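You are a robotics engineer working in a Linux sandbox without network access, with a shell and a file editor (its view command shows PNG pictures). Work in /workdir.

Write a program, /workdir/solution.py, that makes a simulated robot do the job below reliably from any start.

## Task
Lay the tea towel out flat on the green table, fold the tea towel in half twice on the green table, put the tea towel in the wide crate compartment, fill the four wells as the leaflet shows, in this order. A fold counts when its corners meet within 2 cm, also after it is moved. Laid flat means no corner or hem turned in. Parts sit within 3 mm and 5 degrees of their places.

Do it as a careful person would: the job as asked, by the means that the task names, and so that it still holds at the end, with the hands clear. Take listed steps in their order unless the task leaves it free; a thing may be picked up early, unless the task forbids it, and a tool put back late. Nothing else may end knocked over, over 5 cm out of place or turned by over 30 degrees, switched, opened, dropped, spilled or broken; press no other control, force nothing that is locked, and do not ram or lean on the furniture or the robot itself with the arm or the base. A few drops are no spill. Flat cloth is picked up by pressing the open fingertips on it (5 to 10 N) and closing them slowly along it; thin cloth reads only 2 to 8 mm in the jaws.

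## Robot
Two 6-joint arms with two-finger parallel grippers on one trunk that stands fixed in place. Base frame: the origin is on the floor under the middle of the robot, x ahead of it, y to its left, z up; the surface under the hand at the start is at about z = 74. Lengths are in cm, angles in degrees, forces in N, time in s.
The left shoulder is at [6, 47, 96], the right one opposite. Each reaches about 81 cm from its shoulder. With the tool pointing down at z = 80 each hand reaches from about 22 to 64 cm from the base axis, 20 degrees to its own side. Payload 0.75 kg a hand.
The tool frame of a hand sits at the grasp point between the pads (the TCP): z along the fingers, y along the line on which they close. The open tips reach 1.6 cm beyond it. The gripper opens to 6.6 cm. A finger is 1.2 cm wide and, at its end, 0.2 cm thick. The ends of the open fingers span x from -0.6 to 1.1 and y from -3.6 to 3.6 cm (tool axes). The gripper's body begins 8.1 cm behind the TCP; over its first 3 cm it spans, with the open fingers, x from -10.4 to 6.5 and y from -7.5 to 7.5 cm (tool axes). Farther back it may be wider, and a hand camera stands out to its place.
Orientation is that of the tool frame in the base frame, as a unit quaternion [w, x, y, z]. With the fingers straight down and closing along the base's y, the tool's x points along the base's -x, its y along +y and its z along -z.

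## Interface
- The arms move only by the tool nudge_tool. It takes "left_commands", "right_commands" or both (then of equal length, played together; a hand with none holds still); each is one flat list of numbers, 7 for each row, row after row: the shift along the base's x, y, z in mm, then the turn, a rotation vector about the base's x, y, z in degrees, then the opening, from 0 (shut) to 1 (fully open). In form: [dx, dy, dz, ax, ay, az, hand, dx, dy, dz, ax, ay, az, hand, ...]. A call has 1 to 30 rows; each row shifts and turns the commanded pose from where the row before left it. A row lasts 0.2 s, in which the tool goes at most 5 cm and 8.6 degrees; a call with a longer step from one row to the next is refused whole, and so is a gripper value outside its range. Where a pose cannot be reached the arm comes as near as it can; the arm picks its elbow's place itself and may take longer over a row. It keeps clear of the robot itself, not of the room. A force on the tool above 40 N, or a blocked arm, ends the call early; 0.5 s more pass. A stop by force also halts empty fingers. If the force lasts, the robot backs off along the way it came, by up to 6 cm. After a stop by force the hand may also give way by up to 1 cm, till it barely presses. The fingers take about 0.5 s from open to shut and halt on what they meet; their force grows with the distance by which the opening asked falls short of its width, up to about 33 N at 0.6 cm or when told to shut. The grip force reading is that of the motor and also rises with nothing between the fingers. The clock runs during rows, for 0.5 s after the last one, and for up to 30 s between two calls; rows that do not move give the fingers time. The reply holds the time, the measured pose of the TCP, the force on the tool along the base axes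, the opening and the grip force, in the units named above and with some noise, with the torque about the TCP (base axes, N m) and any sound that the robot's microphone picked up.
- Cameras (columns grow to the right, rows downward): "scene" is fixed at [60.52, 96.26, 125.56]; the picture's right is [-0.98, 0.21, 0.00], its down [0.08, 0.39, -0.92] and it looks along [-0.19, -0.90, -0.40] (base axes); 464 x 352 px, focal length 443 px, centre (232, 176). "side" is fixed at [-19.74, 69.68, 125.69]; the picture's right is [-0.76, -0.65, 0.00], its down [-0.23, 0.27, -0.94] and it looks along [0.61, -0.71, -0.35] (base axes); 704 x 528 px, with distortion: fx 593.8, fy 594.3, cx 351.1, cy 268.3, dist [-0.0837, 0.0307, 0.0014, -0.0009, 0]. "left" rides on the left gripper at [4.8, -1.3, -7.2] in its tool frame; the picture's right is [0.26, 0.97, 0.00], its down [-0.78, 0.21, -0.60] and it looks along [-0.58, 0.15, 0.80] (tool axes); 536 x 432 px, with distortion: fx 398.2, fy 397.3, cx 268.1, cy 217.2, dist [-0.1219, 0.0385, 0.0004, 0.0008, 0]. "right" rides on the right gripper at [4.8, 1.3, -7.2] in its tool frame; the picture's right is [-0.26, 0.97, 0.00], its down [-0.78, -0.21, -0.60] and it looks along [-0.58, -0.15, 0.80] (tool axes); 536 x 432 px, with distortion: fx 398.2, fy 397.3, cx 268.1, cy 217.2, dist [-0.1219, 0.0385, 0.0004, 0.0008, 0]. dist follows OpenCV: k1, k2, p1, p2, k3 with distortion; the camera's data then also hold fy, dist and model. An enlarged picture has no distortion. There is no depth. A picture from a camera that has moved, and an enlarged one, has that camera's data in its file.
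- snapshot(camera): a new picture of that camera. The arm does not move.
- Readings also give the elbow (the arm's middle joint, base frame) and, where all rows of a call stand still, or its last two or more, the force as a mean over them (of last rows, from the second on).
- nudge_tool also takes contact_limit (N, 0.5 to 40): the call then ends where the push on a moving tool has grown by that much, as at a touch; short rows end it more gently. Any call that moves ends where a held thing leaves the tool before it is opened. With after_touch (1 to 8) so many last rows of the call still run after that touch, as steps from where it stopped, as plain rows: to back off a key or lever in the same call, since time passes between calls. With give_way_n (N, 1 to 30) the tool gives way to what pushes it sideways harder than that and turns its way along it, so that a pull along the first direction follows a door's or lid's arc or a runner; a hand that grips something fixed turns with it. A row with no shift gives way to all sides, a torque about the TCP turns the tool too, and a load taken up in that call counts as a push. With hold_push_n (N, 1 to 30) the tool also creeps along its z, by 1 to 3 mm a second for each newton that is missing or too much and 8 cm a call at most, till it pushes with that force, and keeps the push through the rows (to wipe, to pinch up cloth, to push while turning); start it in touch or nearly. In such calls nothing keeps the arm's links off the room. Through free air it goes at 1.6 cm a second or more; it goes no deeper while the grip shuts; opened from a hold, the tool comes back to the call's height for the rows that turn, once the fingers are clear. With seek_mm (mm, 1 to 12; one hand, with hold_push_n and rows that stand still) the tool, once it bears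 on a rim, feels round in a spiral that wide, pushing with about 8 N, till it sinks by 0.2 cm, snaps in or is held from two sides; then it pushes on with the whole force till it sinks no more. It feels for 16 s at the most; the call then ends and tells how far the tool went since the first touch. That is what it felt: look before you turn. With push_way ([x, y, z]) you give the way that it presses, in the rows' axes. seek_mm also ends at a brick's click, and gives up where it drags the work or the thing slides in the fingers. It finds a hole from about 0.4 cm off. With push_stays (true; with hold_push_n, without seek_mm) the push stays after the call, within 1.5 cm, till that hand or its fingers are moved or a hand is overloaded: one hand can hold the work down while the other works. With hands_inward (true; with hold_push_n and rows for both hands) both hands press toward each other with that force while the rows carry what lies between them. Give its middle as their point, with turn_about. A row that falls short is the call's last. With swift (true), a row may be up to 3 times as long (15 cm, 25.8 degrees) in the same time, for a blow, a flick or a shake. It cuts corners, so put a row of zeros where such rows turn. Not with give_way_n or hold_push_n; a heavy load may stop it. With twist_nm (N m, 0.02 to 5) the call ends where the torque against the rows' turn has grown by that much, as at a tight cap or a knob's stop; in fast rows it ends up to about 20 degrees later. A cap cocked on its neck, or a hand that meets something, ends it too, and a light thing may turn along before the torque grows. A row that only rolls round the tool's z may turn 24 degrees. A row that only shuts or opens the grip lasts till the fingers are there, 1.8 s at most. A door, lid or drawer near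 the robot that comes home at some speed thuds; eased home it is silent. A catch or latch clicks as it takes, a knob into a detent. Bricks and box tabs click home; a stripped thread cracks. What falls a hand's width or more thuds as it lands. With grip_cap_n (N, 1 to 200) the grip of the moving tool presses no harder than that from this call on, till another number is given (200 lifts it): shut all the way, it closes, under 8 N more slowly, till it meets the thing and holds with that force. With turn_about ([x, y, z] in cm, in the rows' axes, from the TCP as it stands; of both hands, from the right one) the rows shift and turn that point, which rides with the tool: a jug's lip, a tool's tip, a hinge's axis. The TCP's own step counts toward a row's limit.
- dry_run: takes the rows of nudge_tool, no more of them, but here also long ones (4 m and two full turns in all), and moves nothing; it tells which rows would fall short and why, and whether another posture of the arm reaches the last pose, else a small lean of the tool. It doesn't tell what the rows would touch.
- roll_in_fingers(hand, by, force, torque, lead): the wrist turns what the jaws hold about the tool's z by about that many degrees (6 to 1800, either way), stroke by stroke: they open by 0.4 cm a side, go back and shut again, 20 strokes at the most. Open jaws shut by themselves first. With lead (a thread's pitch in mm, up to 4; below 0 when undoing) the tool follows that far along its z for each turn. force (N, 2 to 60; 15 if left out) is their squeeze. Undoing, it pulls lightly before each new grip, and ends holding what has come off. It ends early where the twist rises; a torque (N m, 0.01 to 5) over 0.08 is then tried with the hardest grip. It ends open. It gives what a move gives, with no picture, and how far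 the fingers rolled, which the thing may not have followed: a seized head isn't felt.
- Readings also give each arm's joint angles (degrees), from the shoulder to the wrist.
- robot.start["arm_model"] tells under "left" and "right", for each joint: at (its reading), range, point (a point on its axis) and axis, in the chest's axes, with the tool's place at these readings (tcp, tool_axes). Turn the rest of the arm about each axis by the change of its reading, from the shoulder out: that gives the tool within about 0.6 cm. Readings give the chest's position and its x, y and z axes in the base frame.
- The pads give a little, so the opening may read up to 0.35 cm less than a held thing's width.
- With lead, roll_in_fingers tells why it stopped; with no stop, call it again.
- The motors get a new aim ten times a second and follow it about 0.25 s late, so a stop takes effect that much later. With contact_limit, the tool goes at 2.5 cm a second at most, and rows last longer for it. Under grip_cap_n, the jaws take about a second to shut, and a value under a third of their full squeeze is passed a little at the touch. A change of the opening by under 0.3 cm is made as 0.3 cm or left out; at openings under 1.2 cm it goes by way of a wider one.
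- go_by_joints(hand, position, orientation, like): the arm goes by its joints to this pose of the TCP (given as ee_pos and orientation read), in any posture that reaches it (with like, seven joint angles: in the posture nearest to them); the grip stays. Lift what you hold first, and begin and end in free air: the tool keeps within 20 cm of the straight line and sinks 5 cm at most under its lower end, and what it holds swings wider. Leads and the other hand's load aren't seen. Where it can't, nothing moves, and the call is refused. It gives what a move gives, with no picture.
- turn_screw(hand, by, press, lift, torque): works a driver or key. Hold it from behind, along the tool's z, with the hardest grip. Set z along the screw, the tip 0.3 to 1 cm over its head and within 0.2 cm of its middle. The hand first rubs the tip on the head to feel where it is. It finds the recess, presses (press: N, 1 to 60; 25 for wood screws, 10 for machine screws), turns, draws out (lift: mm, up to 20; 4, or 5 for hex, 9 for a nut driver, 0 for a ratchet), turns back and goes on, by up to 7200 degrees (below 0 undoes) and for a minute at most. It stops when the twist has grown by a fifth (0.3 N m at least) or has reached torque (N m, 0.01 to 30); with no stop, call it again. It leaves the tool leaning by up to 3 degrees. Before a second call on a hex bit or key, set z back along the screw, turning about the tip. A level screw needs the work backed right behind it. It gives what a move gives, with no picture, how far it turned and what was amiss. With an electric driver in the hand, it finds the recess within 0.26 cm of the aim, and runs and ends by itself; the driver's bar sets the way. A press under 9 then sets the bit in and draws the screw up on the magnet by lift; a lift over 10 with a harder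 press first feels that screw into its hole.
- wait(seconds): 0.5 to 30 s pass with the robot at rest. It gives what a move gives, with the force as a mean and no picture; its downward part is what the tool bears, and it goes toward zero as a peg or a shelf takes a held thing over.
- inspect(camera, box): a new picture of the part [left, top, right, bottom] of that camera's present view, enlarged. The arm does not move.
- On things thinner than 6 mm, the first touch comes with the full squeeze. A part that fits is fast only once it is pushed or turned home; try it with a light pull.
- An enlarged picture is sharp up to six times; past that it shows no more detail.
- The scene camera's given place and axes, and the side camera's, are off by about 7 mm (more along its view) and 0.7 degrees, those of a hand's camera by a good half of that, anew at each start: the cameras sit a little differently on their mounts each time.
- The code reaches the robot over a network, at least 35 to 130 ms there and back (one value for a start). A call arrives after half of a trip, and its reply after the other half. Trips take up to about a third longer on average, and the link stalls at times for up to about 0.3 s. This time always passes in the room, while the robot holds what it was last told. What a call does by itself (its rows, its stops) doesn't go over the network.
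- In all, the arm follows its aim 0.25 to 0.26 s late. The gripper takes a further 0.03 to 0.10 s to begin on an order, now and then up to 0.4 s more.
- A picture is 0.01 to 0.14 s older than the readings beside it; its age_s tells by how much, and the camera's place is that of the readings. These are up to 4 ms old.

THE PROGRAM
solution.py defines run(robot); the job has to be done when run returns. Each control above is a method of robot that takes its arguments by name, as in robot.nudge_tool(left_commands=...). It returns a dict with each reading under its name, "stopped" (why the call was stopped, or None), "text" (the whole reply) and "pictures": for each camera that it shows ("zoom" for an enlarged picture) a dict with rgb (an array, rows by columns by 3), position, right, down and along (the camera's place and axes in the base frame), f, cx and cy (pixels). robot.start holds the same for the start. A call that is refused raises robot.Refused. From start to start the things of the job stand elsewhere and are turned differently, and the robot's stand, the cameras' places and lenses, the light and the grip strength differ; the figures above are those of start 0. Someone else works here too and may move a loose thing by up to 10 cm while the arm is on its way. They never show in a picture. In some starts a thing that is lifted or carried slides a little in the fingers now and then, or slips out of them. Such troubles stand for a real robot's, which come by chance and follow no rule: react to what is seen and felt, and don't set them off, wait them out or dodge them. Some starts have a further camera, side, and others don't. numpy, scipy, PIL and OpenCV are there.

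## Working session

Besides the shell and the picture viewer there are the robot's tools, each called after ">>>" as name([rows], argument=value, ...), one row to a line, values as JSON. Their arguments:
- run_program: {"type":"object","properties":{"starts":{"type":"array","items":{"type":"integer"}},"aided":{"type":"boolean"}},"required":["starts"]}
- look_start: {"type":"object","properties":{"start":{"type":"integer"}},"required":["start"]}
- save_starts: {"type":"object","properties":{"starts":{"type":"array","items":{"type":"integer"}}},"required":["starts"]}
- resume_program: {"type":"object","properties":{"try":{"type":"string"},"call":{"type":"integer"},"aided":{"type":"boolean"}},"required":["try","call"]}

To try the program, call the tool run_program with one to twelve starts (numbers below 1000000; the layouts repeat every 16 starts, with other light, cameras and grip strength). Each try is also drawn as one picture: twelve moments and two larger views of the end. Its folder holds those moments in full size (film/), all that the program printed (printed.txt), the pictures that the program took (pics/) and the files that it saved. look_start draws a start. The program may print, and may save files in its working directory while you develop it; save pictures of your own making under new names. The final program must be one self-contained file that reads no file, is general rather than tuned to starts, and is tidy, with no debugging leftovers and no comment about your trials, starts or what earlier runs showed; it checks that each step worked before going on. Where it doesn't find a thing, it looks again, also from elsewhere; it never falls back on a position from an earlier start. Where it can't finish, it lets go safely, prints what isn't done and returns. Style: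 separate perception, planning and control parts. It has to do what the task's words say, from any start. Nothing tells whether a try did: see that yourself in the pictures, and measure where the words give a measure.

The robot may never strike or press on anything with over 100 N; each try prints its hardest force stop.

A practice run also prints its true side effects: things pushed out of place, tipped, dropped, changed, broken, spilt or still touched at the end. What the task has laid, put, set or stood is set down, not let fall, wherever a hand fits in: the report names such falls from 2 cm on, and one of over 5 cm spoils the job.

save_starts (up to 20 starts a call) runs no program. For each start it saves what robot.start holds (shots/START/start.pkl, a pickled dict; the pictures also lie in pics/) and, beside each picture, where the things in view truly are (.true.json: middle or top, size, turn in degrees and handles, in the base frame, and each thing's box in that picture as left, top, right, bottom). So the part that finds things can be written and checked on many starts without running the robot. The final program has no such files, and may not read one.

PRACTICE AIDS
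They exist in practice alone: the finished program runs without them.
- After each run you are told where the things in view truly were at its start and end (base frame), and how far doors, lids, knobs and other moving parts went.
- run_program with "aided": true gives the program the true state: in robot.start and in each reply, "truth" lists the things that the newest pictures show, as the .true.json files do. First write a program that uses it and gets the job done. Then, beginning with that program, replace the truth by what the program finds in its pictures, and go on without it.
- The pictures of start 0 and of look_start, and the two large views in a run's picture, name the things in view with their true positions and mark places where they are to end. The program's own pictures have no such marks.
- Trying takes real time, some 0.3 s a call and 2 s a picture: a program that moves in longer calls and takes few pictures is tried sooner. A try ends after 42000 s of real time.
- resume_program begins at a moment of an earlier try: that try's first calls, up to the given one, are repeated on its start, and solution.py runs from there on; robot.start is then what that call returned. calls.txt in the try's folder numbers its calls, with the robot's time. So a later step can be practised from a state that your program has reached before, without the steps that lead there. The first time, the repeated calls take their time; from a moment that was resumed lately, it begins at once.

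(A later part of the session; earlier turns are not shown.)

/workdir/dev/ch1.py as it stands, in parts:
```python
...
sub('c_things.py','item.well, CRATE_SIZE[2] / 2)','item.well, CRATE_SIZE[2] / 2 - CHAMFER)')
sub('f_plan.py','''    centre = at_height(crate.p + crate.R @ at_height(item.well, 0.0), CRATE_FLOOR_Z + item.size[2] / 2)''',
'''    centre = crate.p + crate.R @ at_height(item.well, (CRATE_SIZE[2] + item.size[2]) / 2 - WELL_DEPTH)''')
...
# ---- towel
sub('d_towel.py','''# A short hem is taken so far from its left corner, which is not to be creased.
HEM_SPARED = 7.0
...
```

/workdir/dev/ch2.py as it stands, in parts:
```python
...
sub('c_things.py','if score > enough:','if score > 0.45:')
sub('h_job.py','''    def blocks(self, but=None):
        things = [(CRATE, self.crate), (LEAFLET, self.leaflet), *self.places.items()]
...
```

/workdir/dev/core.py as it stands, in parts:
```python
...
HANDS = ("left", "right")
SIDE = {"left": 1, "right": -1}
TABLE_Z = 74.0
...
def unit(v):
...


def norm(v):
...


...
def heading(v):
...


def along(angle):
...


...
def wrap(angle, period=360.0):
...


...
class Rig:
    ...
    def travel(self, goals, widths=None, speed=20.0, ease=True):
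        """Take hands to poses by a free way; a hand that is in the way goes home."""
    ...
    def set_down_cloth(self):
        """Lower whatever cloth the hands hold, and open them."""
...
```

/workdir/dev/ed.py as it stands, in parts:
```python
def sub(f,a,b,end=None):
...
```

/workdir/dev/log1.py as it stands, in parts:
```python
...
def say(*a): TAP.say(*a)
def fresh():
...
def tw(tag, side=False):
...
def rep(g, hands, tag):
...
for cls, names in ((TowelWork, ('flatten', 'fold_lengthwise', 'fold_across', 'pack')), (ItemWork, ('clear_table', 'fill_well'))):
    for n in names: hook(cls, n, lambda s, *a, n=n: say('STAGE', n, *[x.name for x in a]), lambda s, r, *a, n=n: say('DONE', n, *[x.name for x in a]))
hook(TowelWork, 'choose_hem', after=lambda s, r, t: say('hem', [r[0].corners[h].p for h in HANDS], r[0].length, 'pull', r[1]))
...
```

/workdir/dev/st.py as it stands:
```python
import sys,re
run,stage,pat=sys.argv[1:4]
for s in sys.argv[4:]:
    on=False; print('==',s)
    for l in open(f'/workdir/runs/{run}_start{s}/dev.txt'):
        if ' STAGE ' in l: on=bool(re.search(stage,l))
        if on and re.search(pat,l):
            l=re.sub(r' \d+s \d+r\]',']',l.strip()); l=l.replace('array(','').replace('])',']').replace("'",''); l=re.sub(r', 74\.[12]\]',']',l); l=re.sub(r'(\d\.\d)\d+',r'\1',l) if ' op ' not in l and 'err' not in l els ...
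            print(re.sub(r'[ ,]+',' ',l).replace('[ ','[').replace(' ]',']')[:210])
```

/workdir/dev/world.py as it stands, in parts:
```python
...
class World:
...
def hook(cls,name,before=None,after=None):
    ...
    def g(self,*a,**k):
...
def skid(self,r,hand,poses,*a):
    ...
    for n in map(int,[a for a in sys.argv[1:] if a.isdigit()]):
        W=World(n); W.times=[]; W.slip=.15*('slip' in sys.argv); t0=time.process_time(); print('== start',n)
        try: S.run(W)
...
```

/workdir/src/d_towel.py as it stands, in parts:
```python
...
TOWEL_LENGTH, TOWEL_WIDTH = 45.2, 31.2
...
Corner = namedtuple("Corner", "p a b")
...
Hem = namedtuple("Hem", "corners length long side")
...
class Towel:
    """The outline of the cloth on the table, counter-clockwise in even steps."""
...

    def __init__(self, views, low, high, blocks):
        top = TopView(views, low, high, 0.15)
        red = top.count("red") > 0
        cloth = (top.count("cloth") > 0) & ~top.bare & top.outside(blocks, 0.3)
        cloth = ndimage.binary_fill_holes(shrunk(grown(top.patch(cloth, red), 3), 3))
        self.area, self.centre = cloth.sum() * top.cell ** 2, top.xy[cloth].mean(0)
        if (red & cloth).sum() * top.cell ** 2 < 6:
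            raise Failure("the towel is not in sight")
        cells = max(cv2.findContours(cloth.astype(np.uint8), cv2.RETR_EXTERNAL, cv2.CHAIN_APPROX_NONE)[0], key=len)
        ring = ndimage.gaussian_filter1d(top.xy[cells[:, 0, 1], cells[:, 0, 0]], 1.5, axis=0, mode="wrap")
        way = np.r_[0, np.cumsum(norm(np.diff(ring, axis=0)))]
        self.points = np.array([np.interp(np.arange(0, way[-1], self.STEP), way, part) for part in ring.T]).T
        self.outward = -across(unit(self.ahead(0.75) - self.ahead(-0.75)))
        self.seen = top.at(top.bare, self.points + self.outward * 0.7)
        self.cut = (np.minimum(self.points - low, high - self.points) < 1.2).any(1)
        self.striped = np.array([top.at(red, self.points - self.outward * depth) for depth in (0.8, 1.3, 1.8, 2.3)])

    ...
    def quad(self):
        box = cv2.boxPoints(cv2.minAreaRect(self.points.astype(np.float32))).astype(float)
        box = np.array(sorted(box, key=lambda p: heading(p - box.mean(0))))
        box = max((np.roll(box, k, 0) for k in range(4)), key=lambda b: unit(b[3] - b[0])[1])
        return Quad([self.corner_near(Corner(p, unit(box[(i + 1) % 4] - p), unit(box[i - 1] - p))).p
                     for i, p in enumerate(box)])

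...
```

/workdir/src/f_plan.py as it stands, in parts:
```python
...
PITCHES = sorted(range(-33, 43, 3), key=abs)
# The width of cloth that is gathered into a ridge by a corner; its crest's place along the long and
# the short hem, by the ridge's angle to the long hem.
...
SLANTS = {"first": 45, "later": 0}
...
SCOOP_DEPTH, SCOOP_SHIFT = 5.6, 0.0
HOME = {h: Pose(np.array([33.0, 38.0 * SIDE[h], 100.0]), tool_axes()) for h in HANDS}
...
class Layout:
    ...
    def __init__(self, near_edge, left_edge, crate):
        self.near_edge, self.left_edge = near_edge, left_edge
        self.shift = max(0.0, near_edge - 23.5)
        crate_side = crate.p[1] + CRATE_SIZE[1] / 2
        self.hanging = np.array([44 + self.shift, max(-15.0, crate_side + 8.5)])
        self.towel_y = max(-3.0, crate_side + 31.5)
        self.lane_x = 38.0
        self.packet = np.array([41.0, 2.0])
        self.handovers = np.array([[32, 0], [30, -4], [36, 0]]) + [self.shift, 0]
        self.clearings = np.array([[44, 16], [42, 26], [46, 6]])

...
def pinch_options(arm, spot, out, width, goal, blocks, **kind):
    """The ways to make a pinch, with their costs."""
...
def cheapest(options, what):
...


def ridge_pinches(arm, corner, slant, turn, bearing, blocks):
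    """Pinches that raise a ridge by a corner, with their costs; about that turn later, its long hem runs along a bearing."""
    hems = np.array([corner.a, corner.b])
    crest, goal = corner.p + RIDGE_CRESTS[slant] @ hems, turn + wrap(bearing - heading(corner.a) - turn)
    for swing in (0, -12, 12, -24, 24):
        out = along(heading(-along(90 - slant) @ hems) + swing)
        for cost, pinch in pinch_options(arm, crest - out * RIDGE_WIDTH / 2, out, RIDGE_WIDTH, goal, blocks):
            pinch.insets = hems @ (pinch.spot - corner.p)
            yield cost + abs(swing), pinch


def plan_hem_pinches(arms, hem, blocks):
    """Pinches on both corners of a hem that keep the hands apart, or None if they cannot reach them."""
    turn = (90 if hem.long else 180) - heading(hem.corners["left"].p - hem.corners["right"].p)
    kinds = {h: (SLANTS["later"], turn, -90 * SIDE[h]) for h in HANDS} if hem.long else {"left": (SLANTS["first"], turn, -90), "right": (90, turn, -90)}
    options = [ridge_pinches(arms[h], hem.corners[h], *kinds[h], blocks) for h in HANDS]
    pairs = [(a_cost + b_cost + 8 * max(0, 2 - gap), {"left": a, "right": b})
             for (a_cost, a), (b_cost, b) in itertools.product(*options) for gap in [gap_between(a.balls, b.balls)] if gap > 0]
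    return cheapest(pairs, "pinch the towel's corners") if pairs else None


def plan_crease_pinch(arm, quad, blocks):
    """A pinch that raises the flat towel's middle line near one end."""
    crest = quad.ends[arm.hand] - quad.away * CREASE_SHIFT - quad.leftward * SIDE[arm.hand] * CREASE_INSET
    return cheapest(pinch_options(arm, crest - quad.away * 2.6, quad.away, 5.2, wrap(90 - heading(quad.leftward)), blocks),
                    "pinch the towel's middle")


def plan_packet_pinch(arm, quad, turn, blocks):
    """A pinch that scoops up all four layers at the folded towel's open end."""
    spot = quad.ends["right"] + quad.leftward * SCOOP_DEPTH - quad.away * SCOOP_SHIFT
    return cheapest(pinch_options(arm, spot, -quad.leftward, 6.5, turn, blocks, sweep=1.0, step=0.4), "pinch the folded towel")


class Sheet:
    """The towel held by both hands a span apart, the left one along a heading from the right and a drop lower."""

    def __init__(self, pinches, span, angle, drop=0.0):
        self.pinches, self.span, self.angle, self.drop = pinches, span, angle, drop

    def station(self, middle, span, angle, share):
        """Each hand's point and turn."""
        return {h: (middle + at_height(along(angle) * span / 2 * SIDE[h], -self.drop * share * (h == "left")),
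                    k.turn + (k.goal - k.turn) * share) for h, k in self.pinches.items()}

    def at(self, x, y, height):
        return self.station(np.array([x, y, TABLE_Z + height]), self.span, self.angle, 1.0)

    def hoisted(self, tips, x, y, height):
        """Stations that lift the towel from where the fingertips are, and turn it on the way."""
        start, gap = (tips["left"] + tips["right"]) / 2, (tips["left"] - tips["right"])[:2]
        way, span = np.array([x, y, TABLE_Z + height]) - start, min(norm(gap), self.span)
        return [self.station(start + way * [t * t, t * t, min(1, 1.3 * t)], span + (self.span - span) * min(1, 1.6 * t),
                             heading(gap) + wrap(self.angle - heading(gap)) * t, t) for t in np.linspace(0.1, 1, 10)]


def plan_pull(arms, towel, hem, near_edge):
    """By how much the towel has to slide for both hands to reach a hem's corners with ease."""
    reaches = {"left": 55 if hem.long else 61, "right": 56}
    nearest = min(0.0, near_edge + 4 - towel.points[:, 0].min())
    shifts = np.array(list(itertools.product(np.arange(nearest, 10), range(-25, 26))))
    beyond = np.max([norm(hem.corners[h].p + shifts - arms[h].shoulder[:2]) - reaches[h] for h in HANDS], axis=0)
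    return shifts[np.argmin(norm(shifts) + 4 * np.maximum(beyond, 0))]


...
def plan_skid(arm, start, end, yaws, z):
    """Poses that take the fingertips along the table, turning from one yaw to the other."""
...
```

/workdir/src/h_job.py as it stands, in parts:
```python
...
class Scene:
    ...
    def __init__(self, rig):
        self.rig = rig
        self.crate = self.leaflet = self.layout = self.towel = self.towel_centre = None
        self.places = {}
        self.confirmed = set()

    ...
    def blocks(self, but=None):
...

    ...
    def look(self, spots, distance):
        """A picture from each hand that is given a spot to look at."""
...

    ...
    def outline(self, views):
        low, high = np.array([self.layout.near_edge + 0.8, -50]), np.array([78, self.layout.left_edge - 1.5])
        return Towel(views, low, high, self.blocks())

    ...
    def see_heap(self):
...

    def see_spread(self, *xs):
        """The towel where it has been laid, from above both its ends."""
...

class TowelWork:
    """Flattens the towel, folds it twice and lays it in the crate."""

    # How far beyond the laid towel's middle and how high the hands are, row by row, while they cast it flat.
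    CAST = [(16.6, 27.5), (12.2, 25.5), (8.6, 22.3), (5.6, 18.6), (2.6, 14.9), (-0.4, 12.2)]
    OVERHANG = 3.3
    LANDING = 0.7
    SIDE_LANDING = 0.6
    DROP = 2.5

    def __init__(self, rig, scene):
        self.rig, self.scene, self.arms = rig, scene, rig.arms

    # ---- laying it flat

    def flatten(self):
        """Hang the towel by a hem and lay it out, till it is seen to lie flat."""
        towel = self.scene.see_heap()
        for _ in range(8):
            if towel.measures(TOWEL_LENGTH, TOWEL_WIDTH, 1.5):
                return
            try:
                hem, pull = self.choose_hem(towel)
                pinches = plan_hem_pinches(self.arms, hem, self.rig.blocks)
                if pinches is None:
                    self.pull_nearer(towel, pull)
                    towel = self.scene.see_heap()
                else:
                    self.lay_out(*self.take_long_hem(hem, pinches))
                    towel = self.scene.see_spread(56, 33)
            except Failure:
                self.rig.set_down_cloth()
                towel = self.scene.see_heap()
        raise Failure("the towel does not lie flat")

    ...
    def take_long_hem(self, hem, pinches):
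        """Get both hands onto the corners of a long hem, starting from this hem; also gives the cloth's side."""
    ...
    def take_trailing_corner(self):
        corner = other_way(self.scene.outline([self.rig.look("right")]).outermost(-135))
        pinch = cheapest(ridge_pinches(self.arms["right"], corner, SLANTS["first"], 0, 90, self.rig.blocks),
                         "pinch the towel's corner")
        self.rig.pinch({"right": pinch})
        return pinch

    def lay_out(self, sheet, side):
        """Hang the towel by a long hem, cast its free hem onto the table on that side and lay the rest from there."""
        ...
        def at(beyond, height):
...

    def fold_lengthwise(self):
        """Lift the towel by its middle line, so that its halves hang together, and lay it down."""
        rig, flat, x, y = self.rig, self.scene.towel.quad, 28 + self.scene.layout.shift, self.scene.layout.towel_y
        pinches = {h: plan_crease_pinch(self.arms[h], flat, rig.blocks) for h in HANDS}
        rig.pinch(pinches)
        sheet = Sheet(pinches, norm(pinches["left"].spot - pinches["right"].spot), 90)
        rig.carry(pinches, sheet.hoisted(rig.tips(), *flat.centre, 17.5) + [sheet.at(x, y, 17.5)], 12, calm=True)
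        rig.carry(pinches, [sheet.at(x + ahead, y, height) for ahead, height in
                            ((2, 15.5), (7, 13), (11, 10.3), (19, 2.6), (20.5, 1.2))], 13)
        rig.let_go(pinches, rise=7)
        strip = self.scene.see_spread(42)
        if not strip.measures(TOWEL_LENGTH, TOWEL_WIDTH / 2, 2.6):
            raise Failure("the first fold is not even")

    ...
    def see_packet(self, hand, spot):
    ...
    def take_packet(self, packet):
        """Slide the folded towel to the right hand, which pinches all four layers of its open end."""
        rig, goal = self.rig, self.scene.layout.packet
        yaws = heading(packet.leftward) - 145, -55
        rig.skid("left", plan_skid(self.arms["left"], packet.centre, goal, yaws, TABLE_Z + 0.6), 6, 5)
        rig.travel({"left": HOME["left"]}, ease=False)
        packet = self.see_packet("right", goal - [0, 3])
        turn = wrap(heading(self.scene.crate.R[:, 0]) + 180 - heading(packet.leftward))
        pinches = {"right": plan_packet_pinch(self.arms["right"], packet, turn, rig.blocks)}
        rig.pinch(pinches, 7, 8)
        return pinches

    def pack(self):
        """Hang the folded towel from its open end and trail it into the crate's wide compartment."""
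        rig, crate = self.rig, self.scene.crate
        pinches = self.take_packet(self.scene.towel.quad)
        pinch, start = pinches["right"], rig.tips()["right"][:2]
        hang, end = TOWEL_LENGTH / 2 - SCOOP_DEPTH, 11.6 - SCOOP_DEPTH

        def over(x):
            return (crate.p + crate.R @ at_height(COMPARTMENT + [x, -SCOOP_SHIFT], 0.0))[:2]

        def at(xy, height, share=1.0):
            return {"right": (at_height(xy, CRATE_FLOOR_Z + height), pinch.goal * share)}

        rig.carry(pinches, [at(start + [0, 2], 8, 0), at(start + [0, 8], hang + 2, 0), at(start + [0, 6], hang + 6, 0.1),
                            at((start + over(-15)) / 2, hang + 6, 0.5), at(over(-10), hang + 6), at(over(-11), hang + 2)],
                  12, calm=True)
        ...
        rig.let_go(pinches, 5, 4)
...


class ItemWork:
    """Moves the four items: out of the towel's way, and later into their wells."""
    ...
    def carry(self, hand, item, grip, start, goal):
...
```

View /workdir/view/a.png

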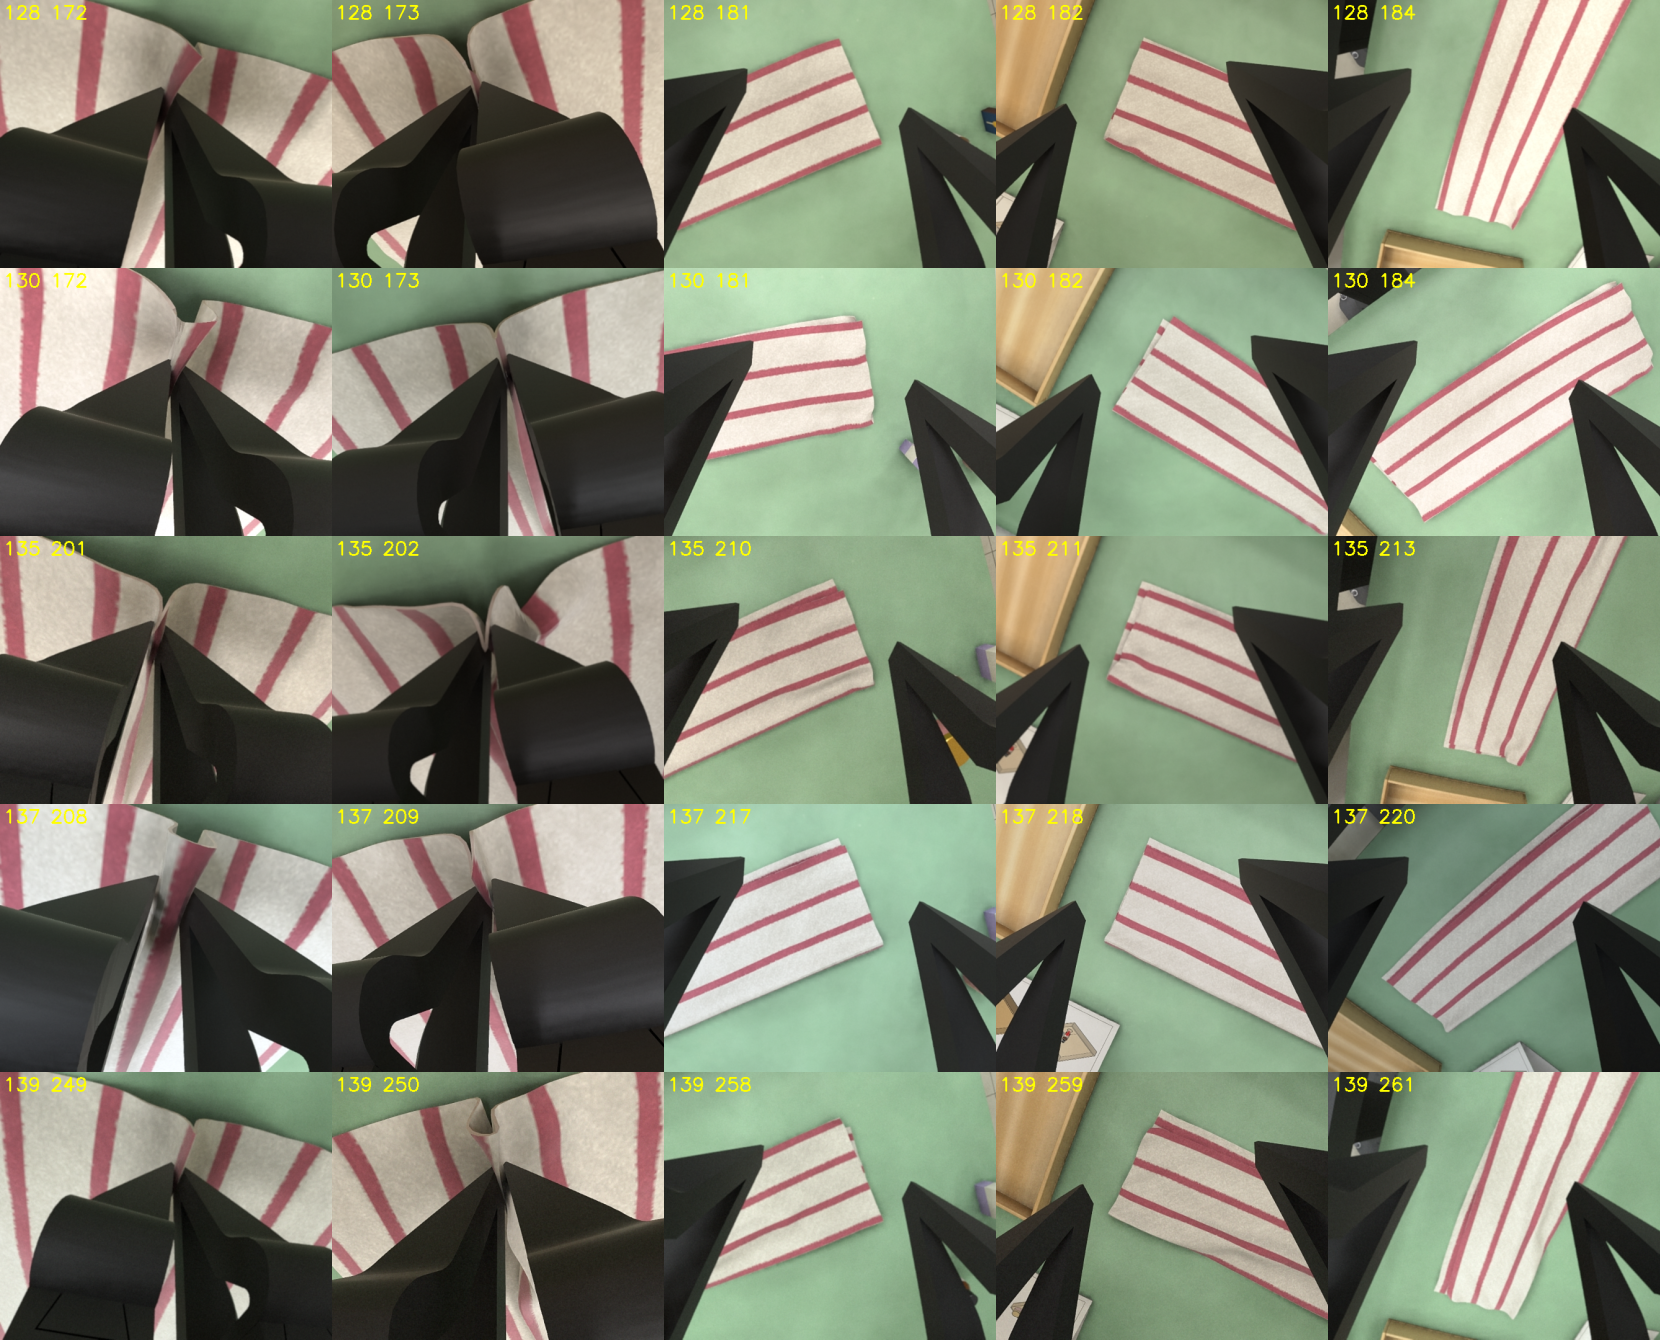

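```bash
cd /workdir/runs; grep -E "STAGE" 025_start128/dev.txt | cut -c1-60; tail -1 025_start128/dev.txt | cut -c1-50; cd ../dev; python3 st.py 025 'fill_well (match|oil)' 'sunk|held shift|FAIL|seated|final|hover|wells' 139 130 | cut -c1-150 | head -50
```

```text
[30 28s 102r] STAGE clear_table
[71 94s 257r] STAGE flatten
[164 232s 1271r] STAGE fold_lengthwise
[186 269s 1435r] STAGE fold_across
[220 331s 1753r] STAGE pack
[258 388s 2060r] STAGE fill_well candle tin
[328 478s 2250r] STAGE fill_well wax melt bar
[397 568s 2478r] STAGE fill_well matchbox
[466 658s 2744r] STAGE fill_well oil bottle
[507 718s 2966r] DONE fill_well oil bottle
== 139
[436] wells [41.7 -44.0 76.0] -0.5 share 0.6
[447] held shift [0.0 0.2 -0.1] [-0. -0.9 -0.]
[453] hover matchbox [38.7 -54.3 81.3] yaw -90.0 tilt 1
[454] sunk r tip [38.23 -55.19 80.99] err [-0.21 -0.62 0.25] op 1.43 F [-4.4 -3.6 12.8]
[455] sunk r tip [38.52 -55.26 79.97] err [0.08 -0.69 0.48] op 1.43 F [1.2 -3.9 11.9]
[463] seated? True
[463] final matchbox [38.7 -54.3 78.8] yaw -91.0 tilt 45
[479] wells [41.8 -43.9 76.0] -0.5 share 0.3
[481] wells [42.3 -43.1 75.8] -1.8 share 1.0
[491] held shift [-0.0 0.0 0.0] [0. 0.7 0.]
[497] hover oil bottle [32.8 -53.3 82.0] yaw 86.0 tilt 0
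[498] sunk r tip [32.32 -53.31 80.28] err [0.08 0.02 0.] op 3.08 F [1.2 -2.4 4.]
[499] sunk r tip [32.32 -53.3 79.26] err [0.08 0.03 0.23] op 3.08 F [-4.4 -1. 14.3]
[506] seated? True
[506] final oil bottle [32.6 -53.3 79.2] yaw 86.0 tilt 0
== 130
[374] wells [42.0 -34.3 75.9] -0.0 share 0.6
[385] held shift [0.4 -0. 0.] [0. -1.2 -0.]
[391] hover matchbox [38.8 -44.8 81.5] yaw 90.0 tilt 2
[392] sunk r tip [38.43 -45.18 80.39] err [-0.12 0.12 -0.14] op 1.43 F [0.3 -0.4 3.4]
[393] sunk r tip [38.56 -45.11 79.2] err [0.02 0.18 -0.08] op 1.43 F [1.6 0.1 3.7]
[400] seated? True
[400] final matchbox [38.8 -44.6 78.2] yaw 90.0 tilt 0
[416] wells [41.9 -34.3 75.9] -0.0 share 1.0
[427] held shift [0.0 0.0 -0.1] [0. 1.2 -0.]
[432] hover oil bottle [32.5 -44.7 82.0] yaw 102.0 tilt 1
[433] sunk r tip [32.19 -44.81 80.58] err [0.01 -0.01 0.02] op 3.08 F [0.7 -0.2 2.1]
[434] sunk r tip [32.26 -44.81 79.43] err [0.08 -0.01 0.12] op 3.08 F [0.1 -0.1 8.2]
[441] seated? False
[441] final oil bottle [32.4 -44.7 79.2] yaw 102.0 tilt 0
[444] seated? False
[444] final oil bottle [32.4 -44.7 79.2] yaw 102.0 tilt 0
[456] FAILURE the oil bottle is not in sight [main run <lambda> fill_well find_item]
```

```bash
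cd /workdir/dev; cp -r ../src src025; cat > ch3.py <<'E'
from ed import sub
sub('f_plan.py','''# The width of cloth that is gathered into a ridge by a corner;''','''# The width of cloth that is gathered into a ridge by a corner, and its crest's place along the long and the short hem.
RIDGE_WIDTH, CORNER_CREST, HELPER_CREST = 4.2, (2.3, 3.4), (2.3, 3.4)
CREASE_WIDTH, CREASE_SHIFT, CREASE_INSET = 5.2, 0.6, 2.6
SCOOP_DEPTH, SCOOP_STEP = 5.6, 0.4
''',end='HOME = ')
sub('f_plan.py','def ridge_pinches(','''def ridge_pinches(arm, corner, crest, turn, bearing, blocks):
    """Pinches that raise a ridge beside a corner's long hem, with their costs.

    The cloth is later turned by about turn, so that this hem runs along the bearing.
    """
    hems, goal = np.array([corner.a, corner.b]), turn + wrap(bearing - heading(corner.a) - turn)
    for swing in (0, -12, 12, -24, 24):
        out = along(heading(-corner.b) + swing)
        for cost, pinch in pinch_options(arm, corner.p + crest @ hems - out * RIDGE_WIDTH / 2, out, RIDGE_WIDTH, goal, blocks):
            pinch.insets = hems @ (pinch.spot - corner.p)
            yield cost + abs(swing), pinch


''',end='def plan_hem_pinches')
sub('f_plan.py','''    kinds = {h: (SLANTS''','''    kinds = {"left": (CORNER_CREST, turn, -90), "right": (CORNER_CREST, turn, 90) if hem.long else (HELPER_CREST, turn, -90)}
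''',end='    options = [ridge_pinches')
sub('f_plan.py','''    return cheapest(pinch_options(arm, crest - quad.away * 2.6, quad.away, 5.2, wrap(90 - heading(quad.leftward)), blocks),
                    "pinch the towel's middle")''','''    return cheapest(pinch_options(arm, crest - quad.away * CREASE_WIDTH / 2, quad.away, CREASE_WIDTH,
                                  wrap(90 - heading(quad.leftward)), blocks), "pinch the towel's middle")''')
sub('f_plan.py','''    """A pinch that scoops up all four layers at the folded towel's open end."""''','''    """A pinch that scoops up all four layers at the folded towel's closed end."""
    spot = quad.ends["left"] - quad.leftward * SCOOP_DEPTH
    return cheapest(pinch_options(arm, spot, quad.leftward, 6.5, turn, blocks, sweep=1.0, step=SCOOP_STEP), "pinch the folded towel")


''',end='class Sheet')
sub('f_plan.py','reaches = {"left": 55 if hem.long else 61, "right": 56}','reaches = {"left": 55 if hem.long else 57, "right": 54}')
sub('f_plan.py','self.packet = np.array([41.0, 2.0])','self.packet = np.array([42.0 + self.shift, -1.0])')
sub('d_towel.py','''    def __init__(self, views, low, high, blocks):
        top''','''    def __init__(self, views, low, high, blocks, leftward):
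        self.leftward = leftward
        top''')
sub('d_towel.py','key=lambda b: unit(b[3] - b[0])[1])','key=lambda b: unit(b[3] - b[0]) @ self.leftward)')
sub('h_job.py','return Towel(views, low, high, self.blocks())','return Towel(views, low, high, self.blocks(), along(self.towel_heading))')
sub('h_job.py','''        self.places = {}
''','''        self.towel_heading = 90
        self.places = {}
''')
sub('h_job.py','''    def flatten(self):''','''    def flatten(self, towel=None):''')
sub('h_job.py','''        towel = self.scene.see_heap()
        for _ in range(8):''','''        towel = towel or self.scene.see_heap()
        for _ in range(8):''')
sub('h_job.py','corner, SLANTS["first"], 0, 90, self.rig.blocks),\n                         "pinch','corner, CORNER_CREST, 0, 90, self.rig.blocks), "pinch')
sub('h_job.py','''    def fold_lengthwise(self):''','''    def unfold(self, strip):
        """Hang the folded strip by its upper hem and lay it flat again."""
        corners = {h: Corner(p + strip.away * 0.6, strip.leftward * -SIDE[h], strip.away)
                   for h, p in zip(HANDS, strip.corners[[3, 0]])}
        hem = Hem(corners, TOWEL_LENGTH, True, 1)
        self.lay_out(*self.take_long_hem(hem, plan_hem_pinches(self.arms, hem, self.rig.blocks)))
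        self.flatten(self.scene.see_spread(56, 33))

    def fold_lengthwise(self):''')
sub('h_job.py','''                            ((2, 15.5), (7, 13), (11, 10.3), (19, 2.6), (20.5, 1.2))], 13)''','''                            self.LAY], 13)''')
sub('h_job.py','    DROP = 2.5\n','    DROP = 1.5\n    LAY = (2, 15.5), (7, 13), (11, 10.3), (19, 2.6), (20.5, 1.2)\n    PACKET_HEADING = 180\n')
sub('h_job.py','''        """Slide the folded towel to the right hand, which''','''        """Slide the folded towel to the right hand, which pinches all four layers of its closed end."""
        rig, goal = self.rig, self.scene.layout.packet
        yaws = heading(packet.leftward) - self.PACKET_HEADING - 55, -55
        rig.skid("left", plan_skid(self.arms["left"], packet.centre, goal, yaws, TABLE_Z + 0.6), 6, 5)
        rig.travel({"left": HOME["left"]}, ease=False)
        self.scene.towel_heading = self.PACKET_HEADING
        packet = self.see_packet("right", goal - [3, 0])
''',end='        turn = wrap(heading(self.scene.crate')
sub('h_job.py','from its open end and trail','from its closed end and trail')
sub('h_job.py','COMPARTMENT + [x, -SCOOP_SHIFT], 0.0','COMPARTMENT - [x, 0], 0.0')
sub('h_job.py','''        rig.carry(pinches, [at(start + [0, 2], 8, 0),''','''        inward = -pinch.out
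        rig.carry(pinches, [at(start + inward * 2, 8, 0), at(start + inward * 8, hang + 2, 0), at(start + inward * 7, hang + 6, 0.1),
                            at((start + over(-15)) / 2, hang + 6, 0.5), at(over(-10), hang + 6), at(over(-11), hang + 2)],
''',end='                  12, calm=True)\n        rig.carry(pinches, [at(over(-7)')
E
python3 ch3.py; cat > v26.py <<'E'
def mism():
    C = np.array(fresh()['tea towel']['own_corners']); return max(norm(C[0] - C[1]), norm(C[3] - C[2]))
def variant(n):
    global HELPER_CREST, SCOOP_DEPTH, SCOOP_STEP
    HELPER_CREST = ((2.3, 3.4), (2.3, 5.5))[n % 2]; SCOOP_DEPTH = (5.6, 5.0)[n // 2 % 2]; SCOOP_STEP = (0.4, 0.7)[n // 4 % 2]
    say('variant helper', HELPER_CREST, 'scoop', SCOOP_DEPTH, SCOOP_STEP)
    f = TowelWork.choose_hem; state = dict(n=0, fold=False)
    def limited(s, t):
        state['n'] += 1
        if state['n'] > 7: raise KeyboardInterrupt
        return f(s, t)
    TowelWork.choose_hem = limited
    hook(Rig, 'carry', after=lambda g, r, P, st, *a: (rep(g, P, 'hung'), tw('hung', True)) if a == (12,) and len(st) > 5 else 0)
    hook(Rig, 'press', after=lambda g, r, P, *a: [g.look(h) for h in P] if state['fold'] else 0)
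    fold = TowelWork.fold_lengthwise
    def cycles(s):
        global CREASE_WIDTH, CREASE_INSET
        for k in range(5):
            j = n + k; CREASE_WIDTH = (3.4, 4.2, 5.2)[j % 3]; CREASE_INSET = (1.4, 2.6)[j % 2]; far = (j // 2) % 2
            s.LAY = ((2, 15.5), (7, 13), (11, 10.3), (19, 2.6), (20.5, 1.2)) if not far else ((2, 15.5), (7, 13), (11, 10.3), (19, 2.6), (21, 1.4), (24, 1.2))
            say('CYCLE', k, 'width', CREASE_WIDTH, 'inset', CREASE_INSET, 'far', far); state['fold'] = True
            try: fold(s)
            except Failure: s.rig.set_down_cloth()
            state['fold'] = False; m = mism(); say('MISMATCH', m)
            if k >= 2 and m < 1.3 or k >= 3 and m < 2 or k == 4: return
            try: s.unfold(s.scene.towel.quad)
            except Failure: s.rig.set_down_cloth(); s.flatten()
    TowelWork.fold_lengthwise = cycles
    hook(TowelWork, 'unfold', lambda s, q: say('UNFOLD'))
    ItemWork.fill_well = lambda *a: None
run = practice
E
sed -i "s/say('STAGE', n, \*\[x.name for x in a\])/say('STAGE', n, *[getattr(x, 'name', 'again') for x in a])/; s/say('DONE', n, \*\[x.name for x in a\])/say('DONE', n, *[getattr(x, 'name', 'again') for x in a])/" log1.py
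python3 - <<'E'
s=open('/workdir/dev/world.py').read()
print([l for l in s.split('\n') if 'see_packet' in l])
E
cd ..; dev/build.sh; dev/wall.sh towel 2>&1 | grep -v wells | paste -s | sed 's/== start/\n/g; s/array//g; s/[ \t]\+/ /g; s/cpu.*pics//' | cut -c1-330
```

```text
["hook(T_,'see_packet',before=lambda self,hand,spot:lie(W.end+W.way*11.3,S.heading(W.way)-90,22.6,15.9) if hand=='left' else None)"]

 0 pull [-9.79 6. ] pinch [('l', ([50., 6.]), -163, 0, 73), ('r', ([47., -8.]), -63, 0, 153)] t 285  39 [26, 78, 144, 166, 214] {}
```

```bash
cd /workdir; ls; wc -l src/*.py; cat dev/wall.sh; wc -l /tmp/a.txt /tmp/b.txt; grep -n -i -E "fail|error|not done|traceback" /tmp/a.txt /tmp/b.txt | head -20
```

```text
__pycache__
dev
pics
runs
shots
solution.py
src
start0
view
   184 src/a_base.py
   182 src/b_view.py
   312 src/c_things.py
   148 src/d_towel.py
   477 src/f_plan.py
   269 src/g_rig.py
   513 src/h_job.py
  2085 total
#!/bin/bash
export OMP_NUM_THREADS=1 OPENBLAS_NUM_THREADS=1; cd /workdir/dev
python3 world.py 0 1 2 3 4 5 6 7 "$@" > /tmp/a.txt 2>&1 &  python3 world.py 8 9 10 11 12 13 14 15 "$@" > /tmp/b.txt 2>&1; wait; cat /tmp/a.txt /tmp/b.txt | sed 's/Not done.*//' | cut -c1-260
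  39 /tmp/a.txt
  47 /tmp/b.txt
  86 total
/tmp/b.txt:19:  Failure t=77 the oil bottle is not where it was ['run', 'clear_table', 'shift', 'transfer', 'pick']
/tmp/b.txt:32:  Failure t=97 the right hand cannot slide the towel ['flatten', 'pull_nearer', 'plan_towel_slide', 'plan_skid']
/tmp/b.txt:33:  Failure t=97 the left hand cannot slide the towel ['flatten', 'pull_nearer', 'plan_towel_slide', 'plan_skid']
```

```bash
cd /workdir; cat dev/v26.py; echo ------; cat dev/devkit.py; echo -----; cat dev/log1.py; echo -----; cat dev/last.py
```

```text
def mism():
    C = np.array(fresh()['tea towel']['own_corners']); return max(norm(C[0] - C[1]), norm(C[3] - C[2]))
def variant(n):
    global HELPER_CREST, SCOOP_DEPTH, SCOOP_STEP
    HELPER_CREST = ((2.3, 3.4), (2.3, 5.5))[n % 2]; SCOOP_DEPTH = (5.6, 5.0)[n // 2 % 2]; SCOOP_STEP = (0.4, 0.7)[n // 4 % 2]
    say('variant helper', HELPER_CREST, 'scoop', SCOOP_DEPTH, SCOOP_STEP)
    f = TowelWork.choose_hem; state = dict(n=0, fold=False)
    def limited(s, t):
        state['n'] += 1
        if state['n'] > 7: raise KeyboardInterrupt
        return f(s, t)
    TowelWork.choose_hem = limited
    hook(Rig, 'carry', after=lambda g, r, P, st, *a: (rep(g, P, 'hung'), tw('hung', True)) if a == (12,) and len(st) > 5 else 0)
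    hook(Rig, 'press', after=lambda g, r, P, *a: [g.look(h) for h in P] if state['fold'] else 0)
    fold = TowelWork.fold_lengthwise
    def cycles(s):
        global CREASE_WIDTH, CREASE_INSET
        for k in range(5):
            j = n + k; CREASE_WIDTH = (3.4, 4.2, 5.2)[j % 3]; CREASE_INSET = (1.4, 2.6)[j % 2]; far = (j // 2) % 2
            s.LAY = ((2, 15.5), (7, 13), (11, 10.3), (19, 2.6), (20.5, 1.2)) if not far else ((2, 15.5), (7, 13), (11, 10.3), (19, 2.6), (21, 1.4), (24, 1.2))
            say('CYCLE', k, 'width', CREASE_WIDTH, 'inset', CREASE_INSET, 'far', far); state['fold'] = True
            try: fold(s)
            except Failure: s.rig.set_down_cloth()
            state['fold'] = False; m = mism(); say('MISMATCH', m)
            if k >= 2 and m < 1.3 or k >= 3 and m < 2 or k == 4: return
            try: s.unfold(s.scene.towel.quad)
            except Failure: s.rig.set_down_cloth(); s.flatten()
    TowelWork.fold_lengthwise = cycles
    hook(TowelWork, 'unfold', lambda s, q: say('UNFOLD'))
    ItemWork.fill_well = lambda *a: None
run = practice
------


# ---- development only
import pickle, time, os, sys, traceback
np.set_printoptions(precision=2, suppress=True, linewidth=200)
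T0 = time.time(); np.set_printoptions(legacy='1.25')
class Tap:
    def __init__(s, robot):
        s.robot = robot; s.start = robot.start; s.Refused = robot.Refused; s.log = [('start', {}, robot.start)]
        s.truth = {t['name']: t for t in robot.start.get('truth', [])}; s.out = open('dev.txt', 'w'); s.t = robot.start.get('t', 0); s.n = 0
    def say(s, *a):
        print('[%d %.0fs %.0fr]' % (s.n, s.t, time.time() - T0), *a, file=s.out, flush=True)
    def __getattr__(s, name):
        def call(**kw):
            r = getattr(s.robot, name)(**kw); s.n += 1
            s.log.append((name, kw, r)); s.t = r.get('t', s.t)
            for t in r.get('truth', []): s.truth[t['name']] = t
            odd = [(k + ': ' + str(r[k]))[:130] for k in r if not k.startswith(('left_', 'right_', 'chest', 'left joints', 'right joints', 'stops so', 'stopped in')) and k not in ('t', 'text', 'pictures', 'truth', 'taken', 'head pan, tilt') and r[k] is not None]
            if odd and name != 'inspect': s.say('NOTE', name, odd)
            return r
        return call
    def save(s):
        pickle.dump(s.log, open('log.pkl', 'wb'))
def report(g, tag=''):
    for h in HANDS:
        a, b = g.pose(h), g.target(h)
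        g.robot.say(tag, h[0], a.p, 'err', a.p - b.p, turn_vector(a.R @ b.R.T).round(1), 'F', g.force(h), 'op', g.opening(h), g.reading[h + '_finger_force'])
def practice(robot):
    tap = Tap(robot)
    try:
        main(tap)
    except BaseException:
        print(traceback.format_exc()[-250:]); tap.say(traceback.format_exc())
    tap.save()
-----


# ---- logging for practice
job = run
def number(): return int(os.getcwd().split('start')[-1].split('_')[0])
TAP = None
NAMES = dict(zip(ITEMS, ('candle tin', 'wax melt bar', 'blue matchbox', 'small oil bottle')))
def say(*a): TAP.say(*a)
def fresh():
    TAP.snapshot(camera='scene'); return TAP.truth
def tw(tag, side=False):
    if side and 'side' in TAP.start['pictures']: TAP.snapshot(camera='side')
    T = fresh().get('tea towel')
    if T: say(tag, 'open', T['lies_open'], 'top', T['top_z'], T['own_corners'])
def ti(item, tag, pose=None):
    T = TAP.truth.get(NAMES[item])
    if T: say(tag, item.name, T['centre'], 'yaw', T['yaw'], 'tilt', T['tilt'], '' if pose is None else 'est err %s dyaw %.0f up %.0f' % (pose.p - T['centre'], wrap(heading(pose.R[:, 0]) - T['yaw'], 180), pose.R[2, 2]))
def hook(cls, name, before=None, after=None):
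    f = getattr(cls, name)
    def g(self, *a, **k):
        if before: before(self, *a)
        r = f(self, *a, **k)
        if after: after(self, r, *a)
        return r
    setattr(cls, name, g)
def fhook(name, after):
    f = globals()[name]
    def g(*a, **k):
        r = f(*a, **k); after(r, *a); return r
    globals()[name] = g
def fail(self, *a):
    Exception.__init__(self, *a); say('FAILURE', *a, [f.name for f in traceback.extract_stack()[-8:-1] if f.name != 'g'])
Failure.__init__ = fail
def rep(g, hands, tag):
    for h in hands:
        a, b = g.pose(h), g.target(h); say(tag, h[0], 'tip', tip_of(a), 'err', tip_of(a) - tip_of(b), 'op', g.opening(h), 'F', g.force(h))
def surveyed(s, r):
    pickle.dump({h: a.errors for h, a in s.rig.arms.items()}, open('cal.pkl', 'wb'))
    say('crate', s.crate.p, heading(s.crate.R[:, 0]), 'leaflet', s.leaflet.p, 'edges', s.layout.near_edge, s.layout.left_edge)
    for it in ITEMS: ti(it, 'found', s.places[it]) if s.places[it] else say('NOT FOUND', it.name)
hook(Scene, 'survey', after=surveyed)
hook(Scene, 'find_item', after=lambda s, r, it, *a: (fresh(), ti(it, 'refound', s.places[it])))
def seen(s, t, *a):
    say('seen', t.quad.corners.round(1).tolist(), 'L', t.quad.lengths, 'W', t.quad.widths, 'rag %.1f area %.0f' % (t.raggedness(), t.area)); tw('is', True)
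hook(Scene, 'see_towel', after=seen)
for cls, names in ((TowelWork, ('flatten', 'fold_lengthwise', 'fold_across', 'pack')), (ItemWork, ('clear_table', 'fill_well'))):
    for n in names: hook(cls, n, lambda s, *a, n=n: say('STAGE', n, *[getattr(x, 'name', 'again') for x in a]), lambda s, r, *a, n=n: say('DONE', n, *[getattr(x, 'name', 'again') for x in a]))
hook(TowelWork, 'choose_hem', after=lambda s, r, t: say('hem', [r[0].corners[h].p for h in HANDS], r[0].length, 'pull', r[1]))
hook(Rig, 'pinch', lambda g, P, *a: say('pinch', [(h[0], k.spot, round(k.yaw), k.pitch) for h, k in P.items()]), lambda g, r, P, *a: (rep(g, P, 'pinched'), [g.look(h) for h in P], tw('pinched')))
hook(Rig, 'let_go', lambda g, P, *a: (rep(g, P, 'held'), tw('held')))
hook(Rig, 'unpinch', lambda g, P, *a: (rep(g, P, 'held'), tw('held')), lambda g, r, P, *a: ([g.look(h) for h in P], tw('opened')))
hook(Rig, 'iron', lambda g, P, *a: tw('unironed') if len(P) == 1 else 0, lambda g, r, P, *a: ([g.look(h) for h in P], tw('ironed')))
hook(Rig, 'press', after=lambda g, r, P, *a: (say('level', r), rep(g, P, 'pressed')))
hook(TowelWork, 'trail', after=lambda s, r, *a: tw('trailed', True))
hook(TowelWork, 'take_overhang', after=lambda s, r, *a: (say('depth', r), rep(s.rig, ['left'], 'drawn'), tw('drawn', True)))
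hook(TowelWork, 'pack', after=lambda s, r: tw('packed', True))
fhook('towel_in_crate', lambda r, *a: (say('in crate', r), tw('crate', True)))
fhook('align_wells', lambda r, v, c, i: say('wells', r[0].p, heading(r[0].R[:, 0]), 'share %.2f' % r[1]))
fhook('shows_seated', lambda r, v, it, p: (fresh(), say('seated?', r), ti(it, 'final')))
hook(ItemWork, 'pick', after=lambda s, r, h, it, grip: (ti(it, 'picked', r), rep(s.rig, [h], 'grip')))
hook(ItemWork, 'insert', after=lambda s, r, h, *a: (rep(s.rig, [h], 'down'), s.rig.look(h)))
def toolfor(s, r, h, it, grip, goal):
    say('held shift', relative(r, moved_by(goal, grip.tool)).p, turn_vector(relative(r, moved_by(goal, grip.tool)).R).round(1))
hook(ItemWork, 'tool_for', after=toolfor)
hook(ItemWork, 'bring', after=lambda s, r, h, grip, poses, speed, **k: rep(s.rig, [h], 'sunk') if speed == 4 else 0)
def settled(g, r, hands, tol=0, *a):
    if tol == 0.07:
        g.look('right'); rep(g, hands, 'over well'); it = g.item; fresh(); ti(it, 'hover')
hook(Rig, 'settle', after=settled)
hook(ItemWork, 'transfer', lambda s, h, it, *a: setattr(s.rig, 'item', it), lambda s, r, h, it, g, goal, *a: ti(it, 'put %s' % r, goal) if fresh() else 0)
def go_on(name):
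    f = getattr(TowelWork, name)
    def g(self):
        if getattr(self, 'broken', False): return
        try: f(self)
        except Failure:
            self.broken = True; say('TOWEL GIVEN UP in', name); self.rig.set_down_cloth()
    setattr(TowelWork, name, g)
def main(robot):
    global TAP
    TAP = robot; variant(number()); job(robot)
-----
run = practice
```

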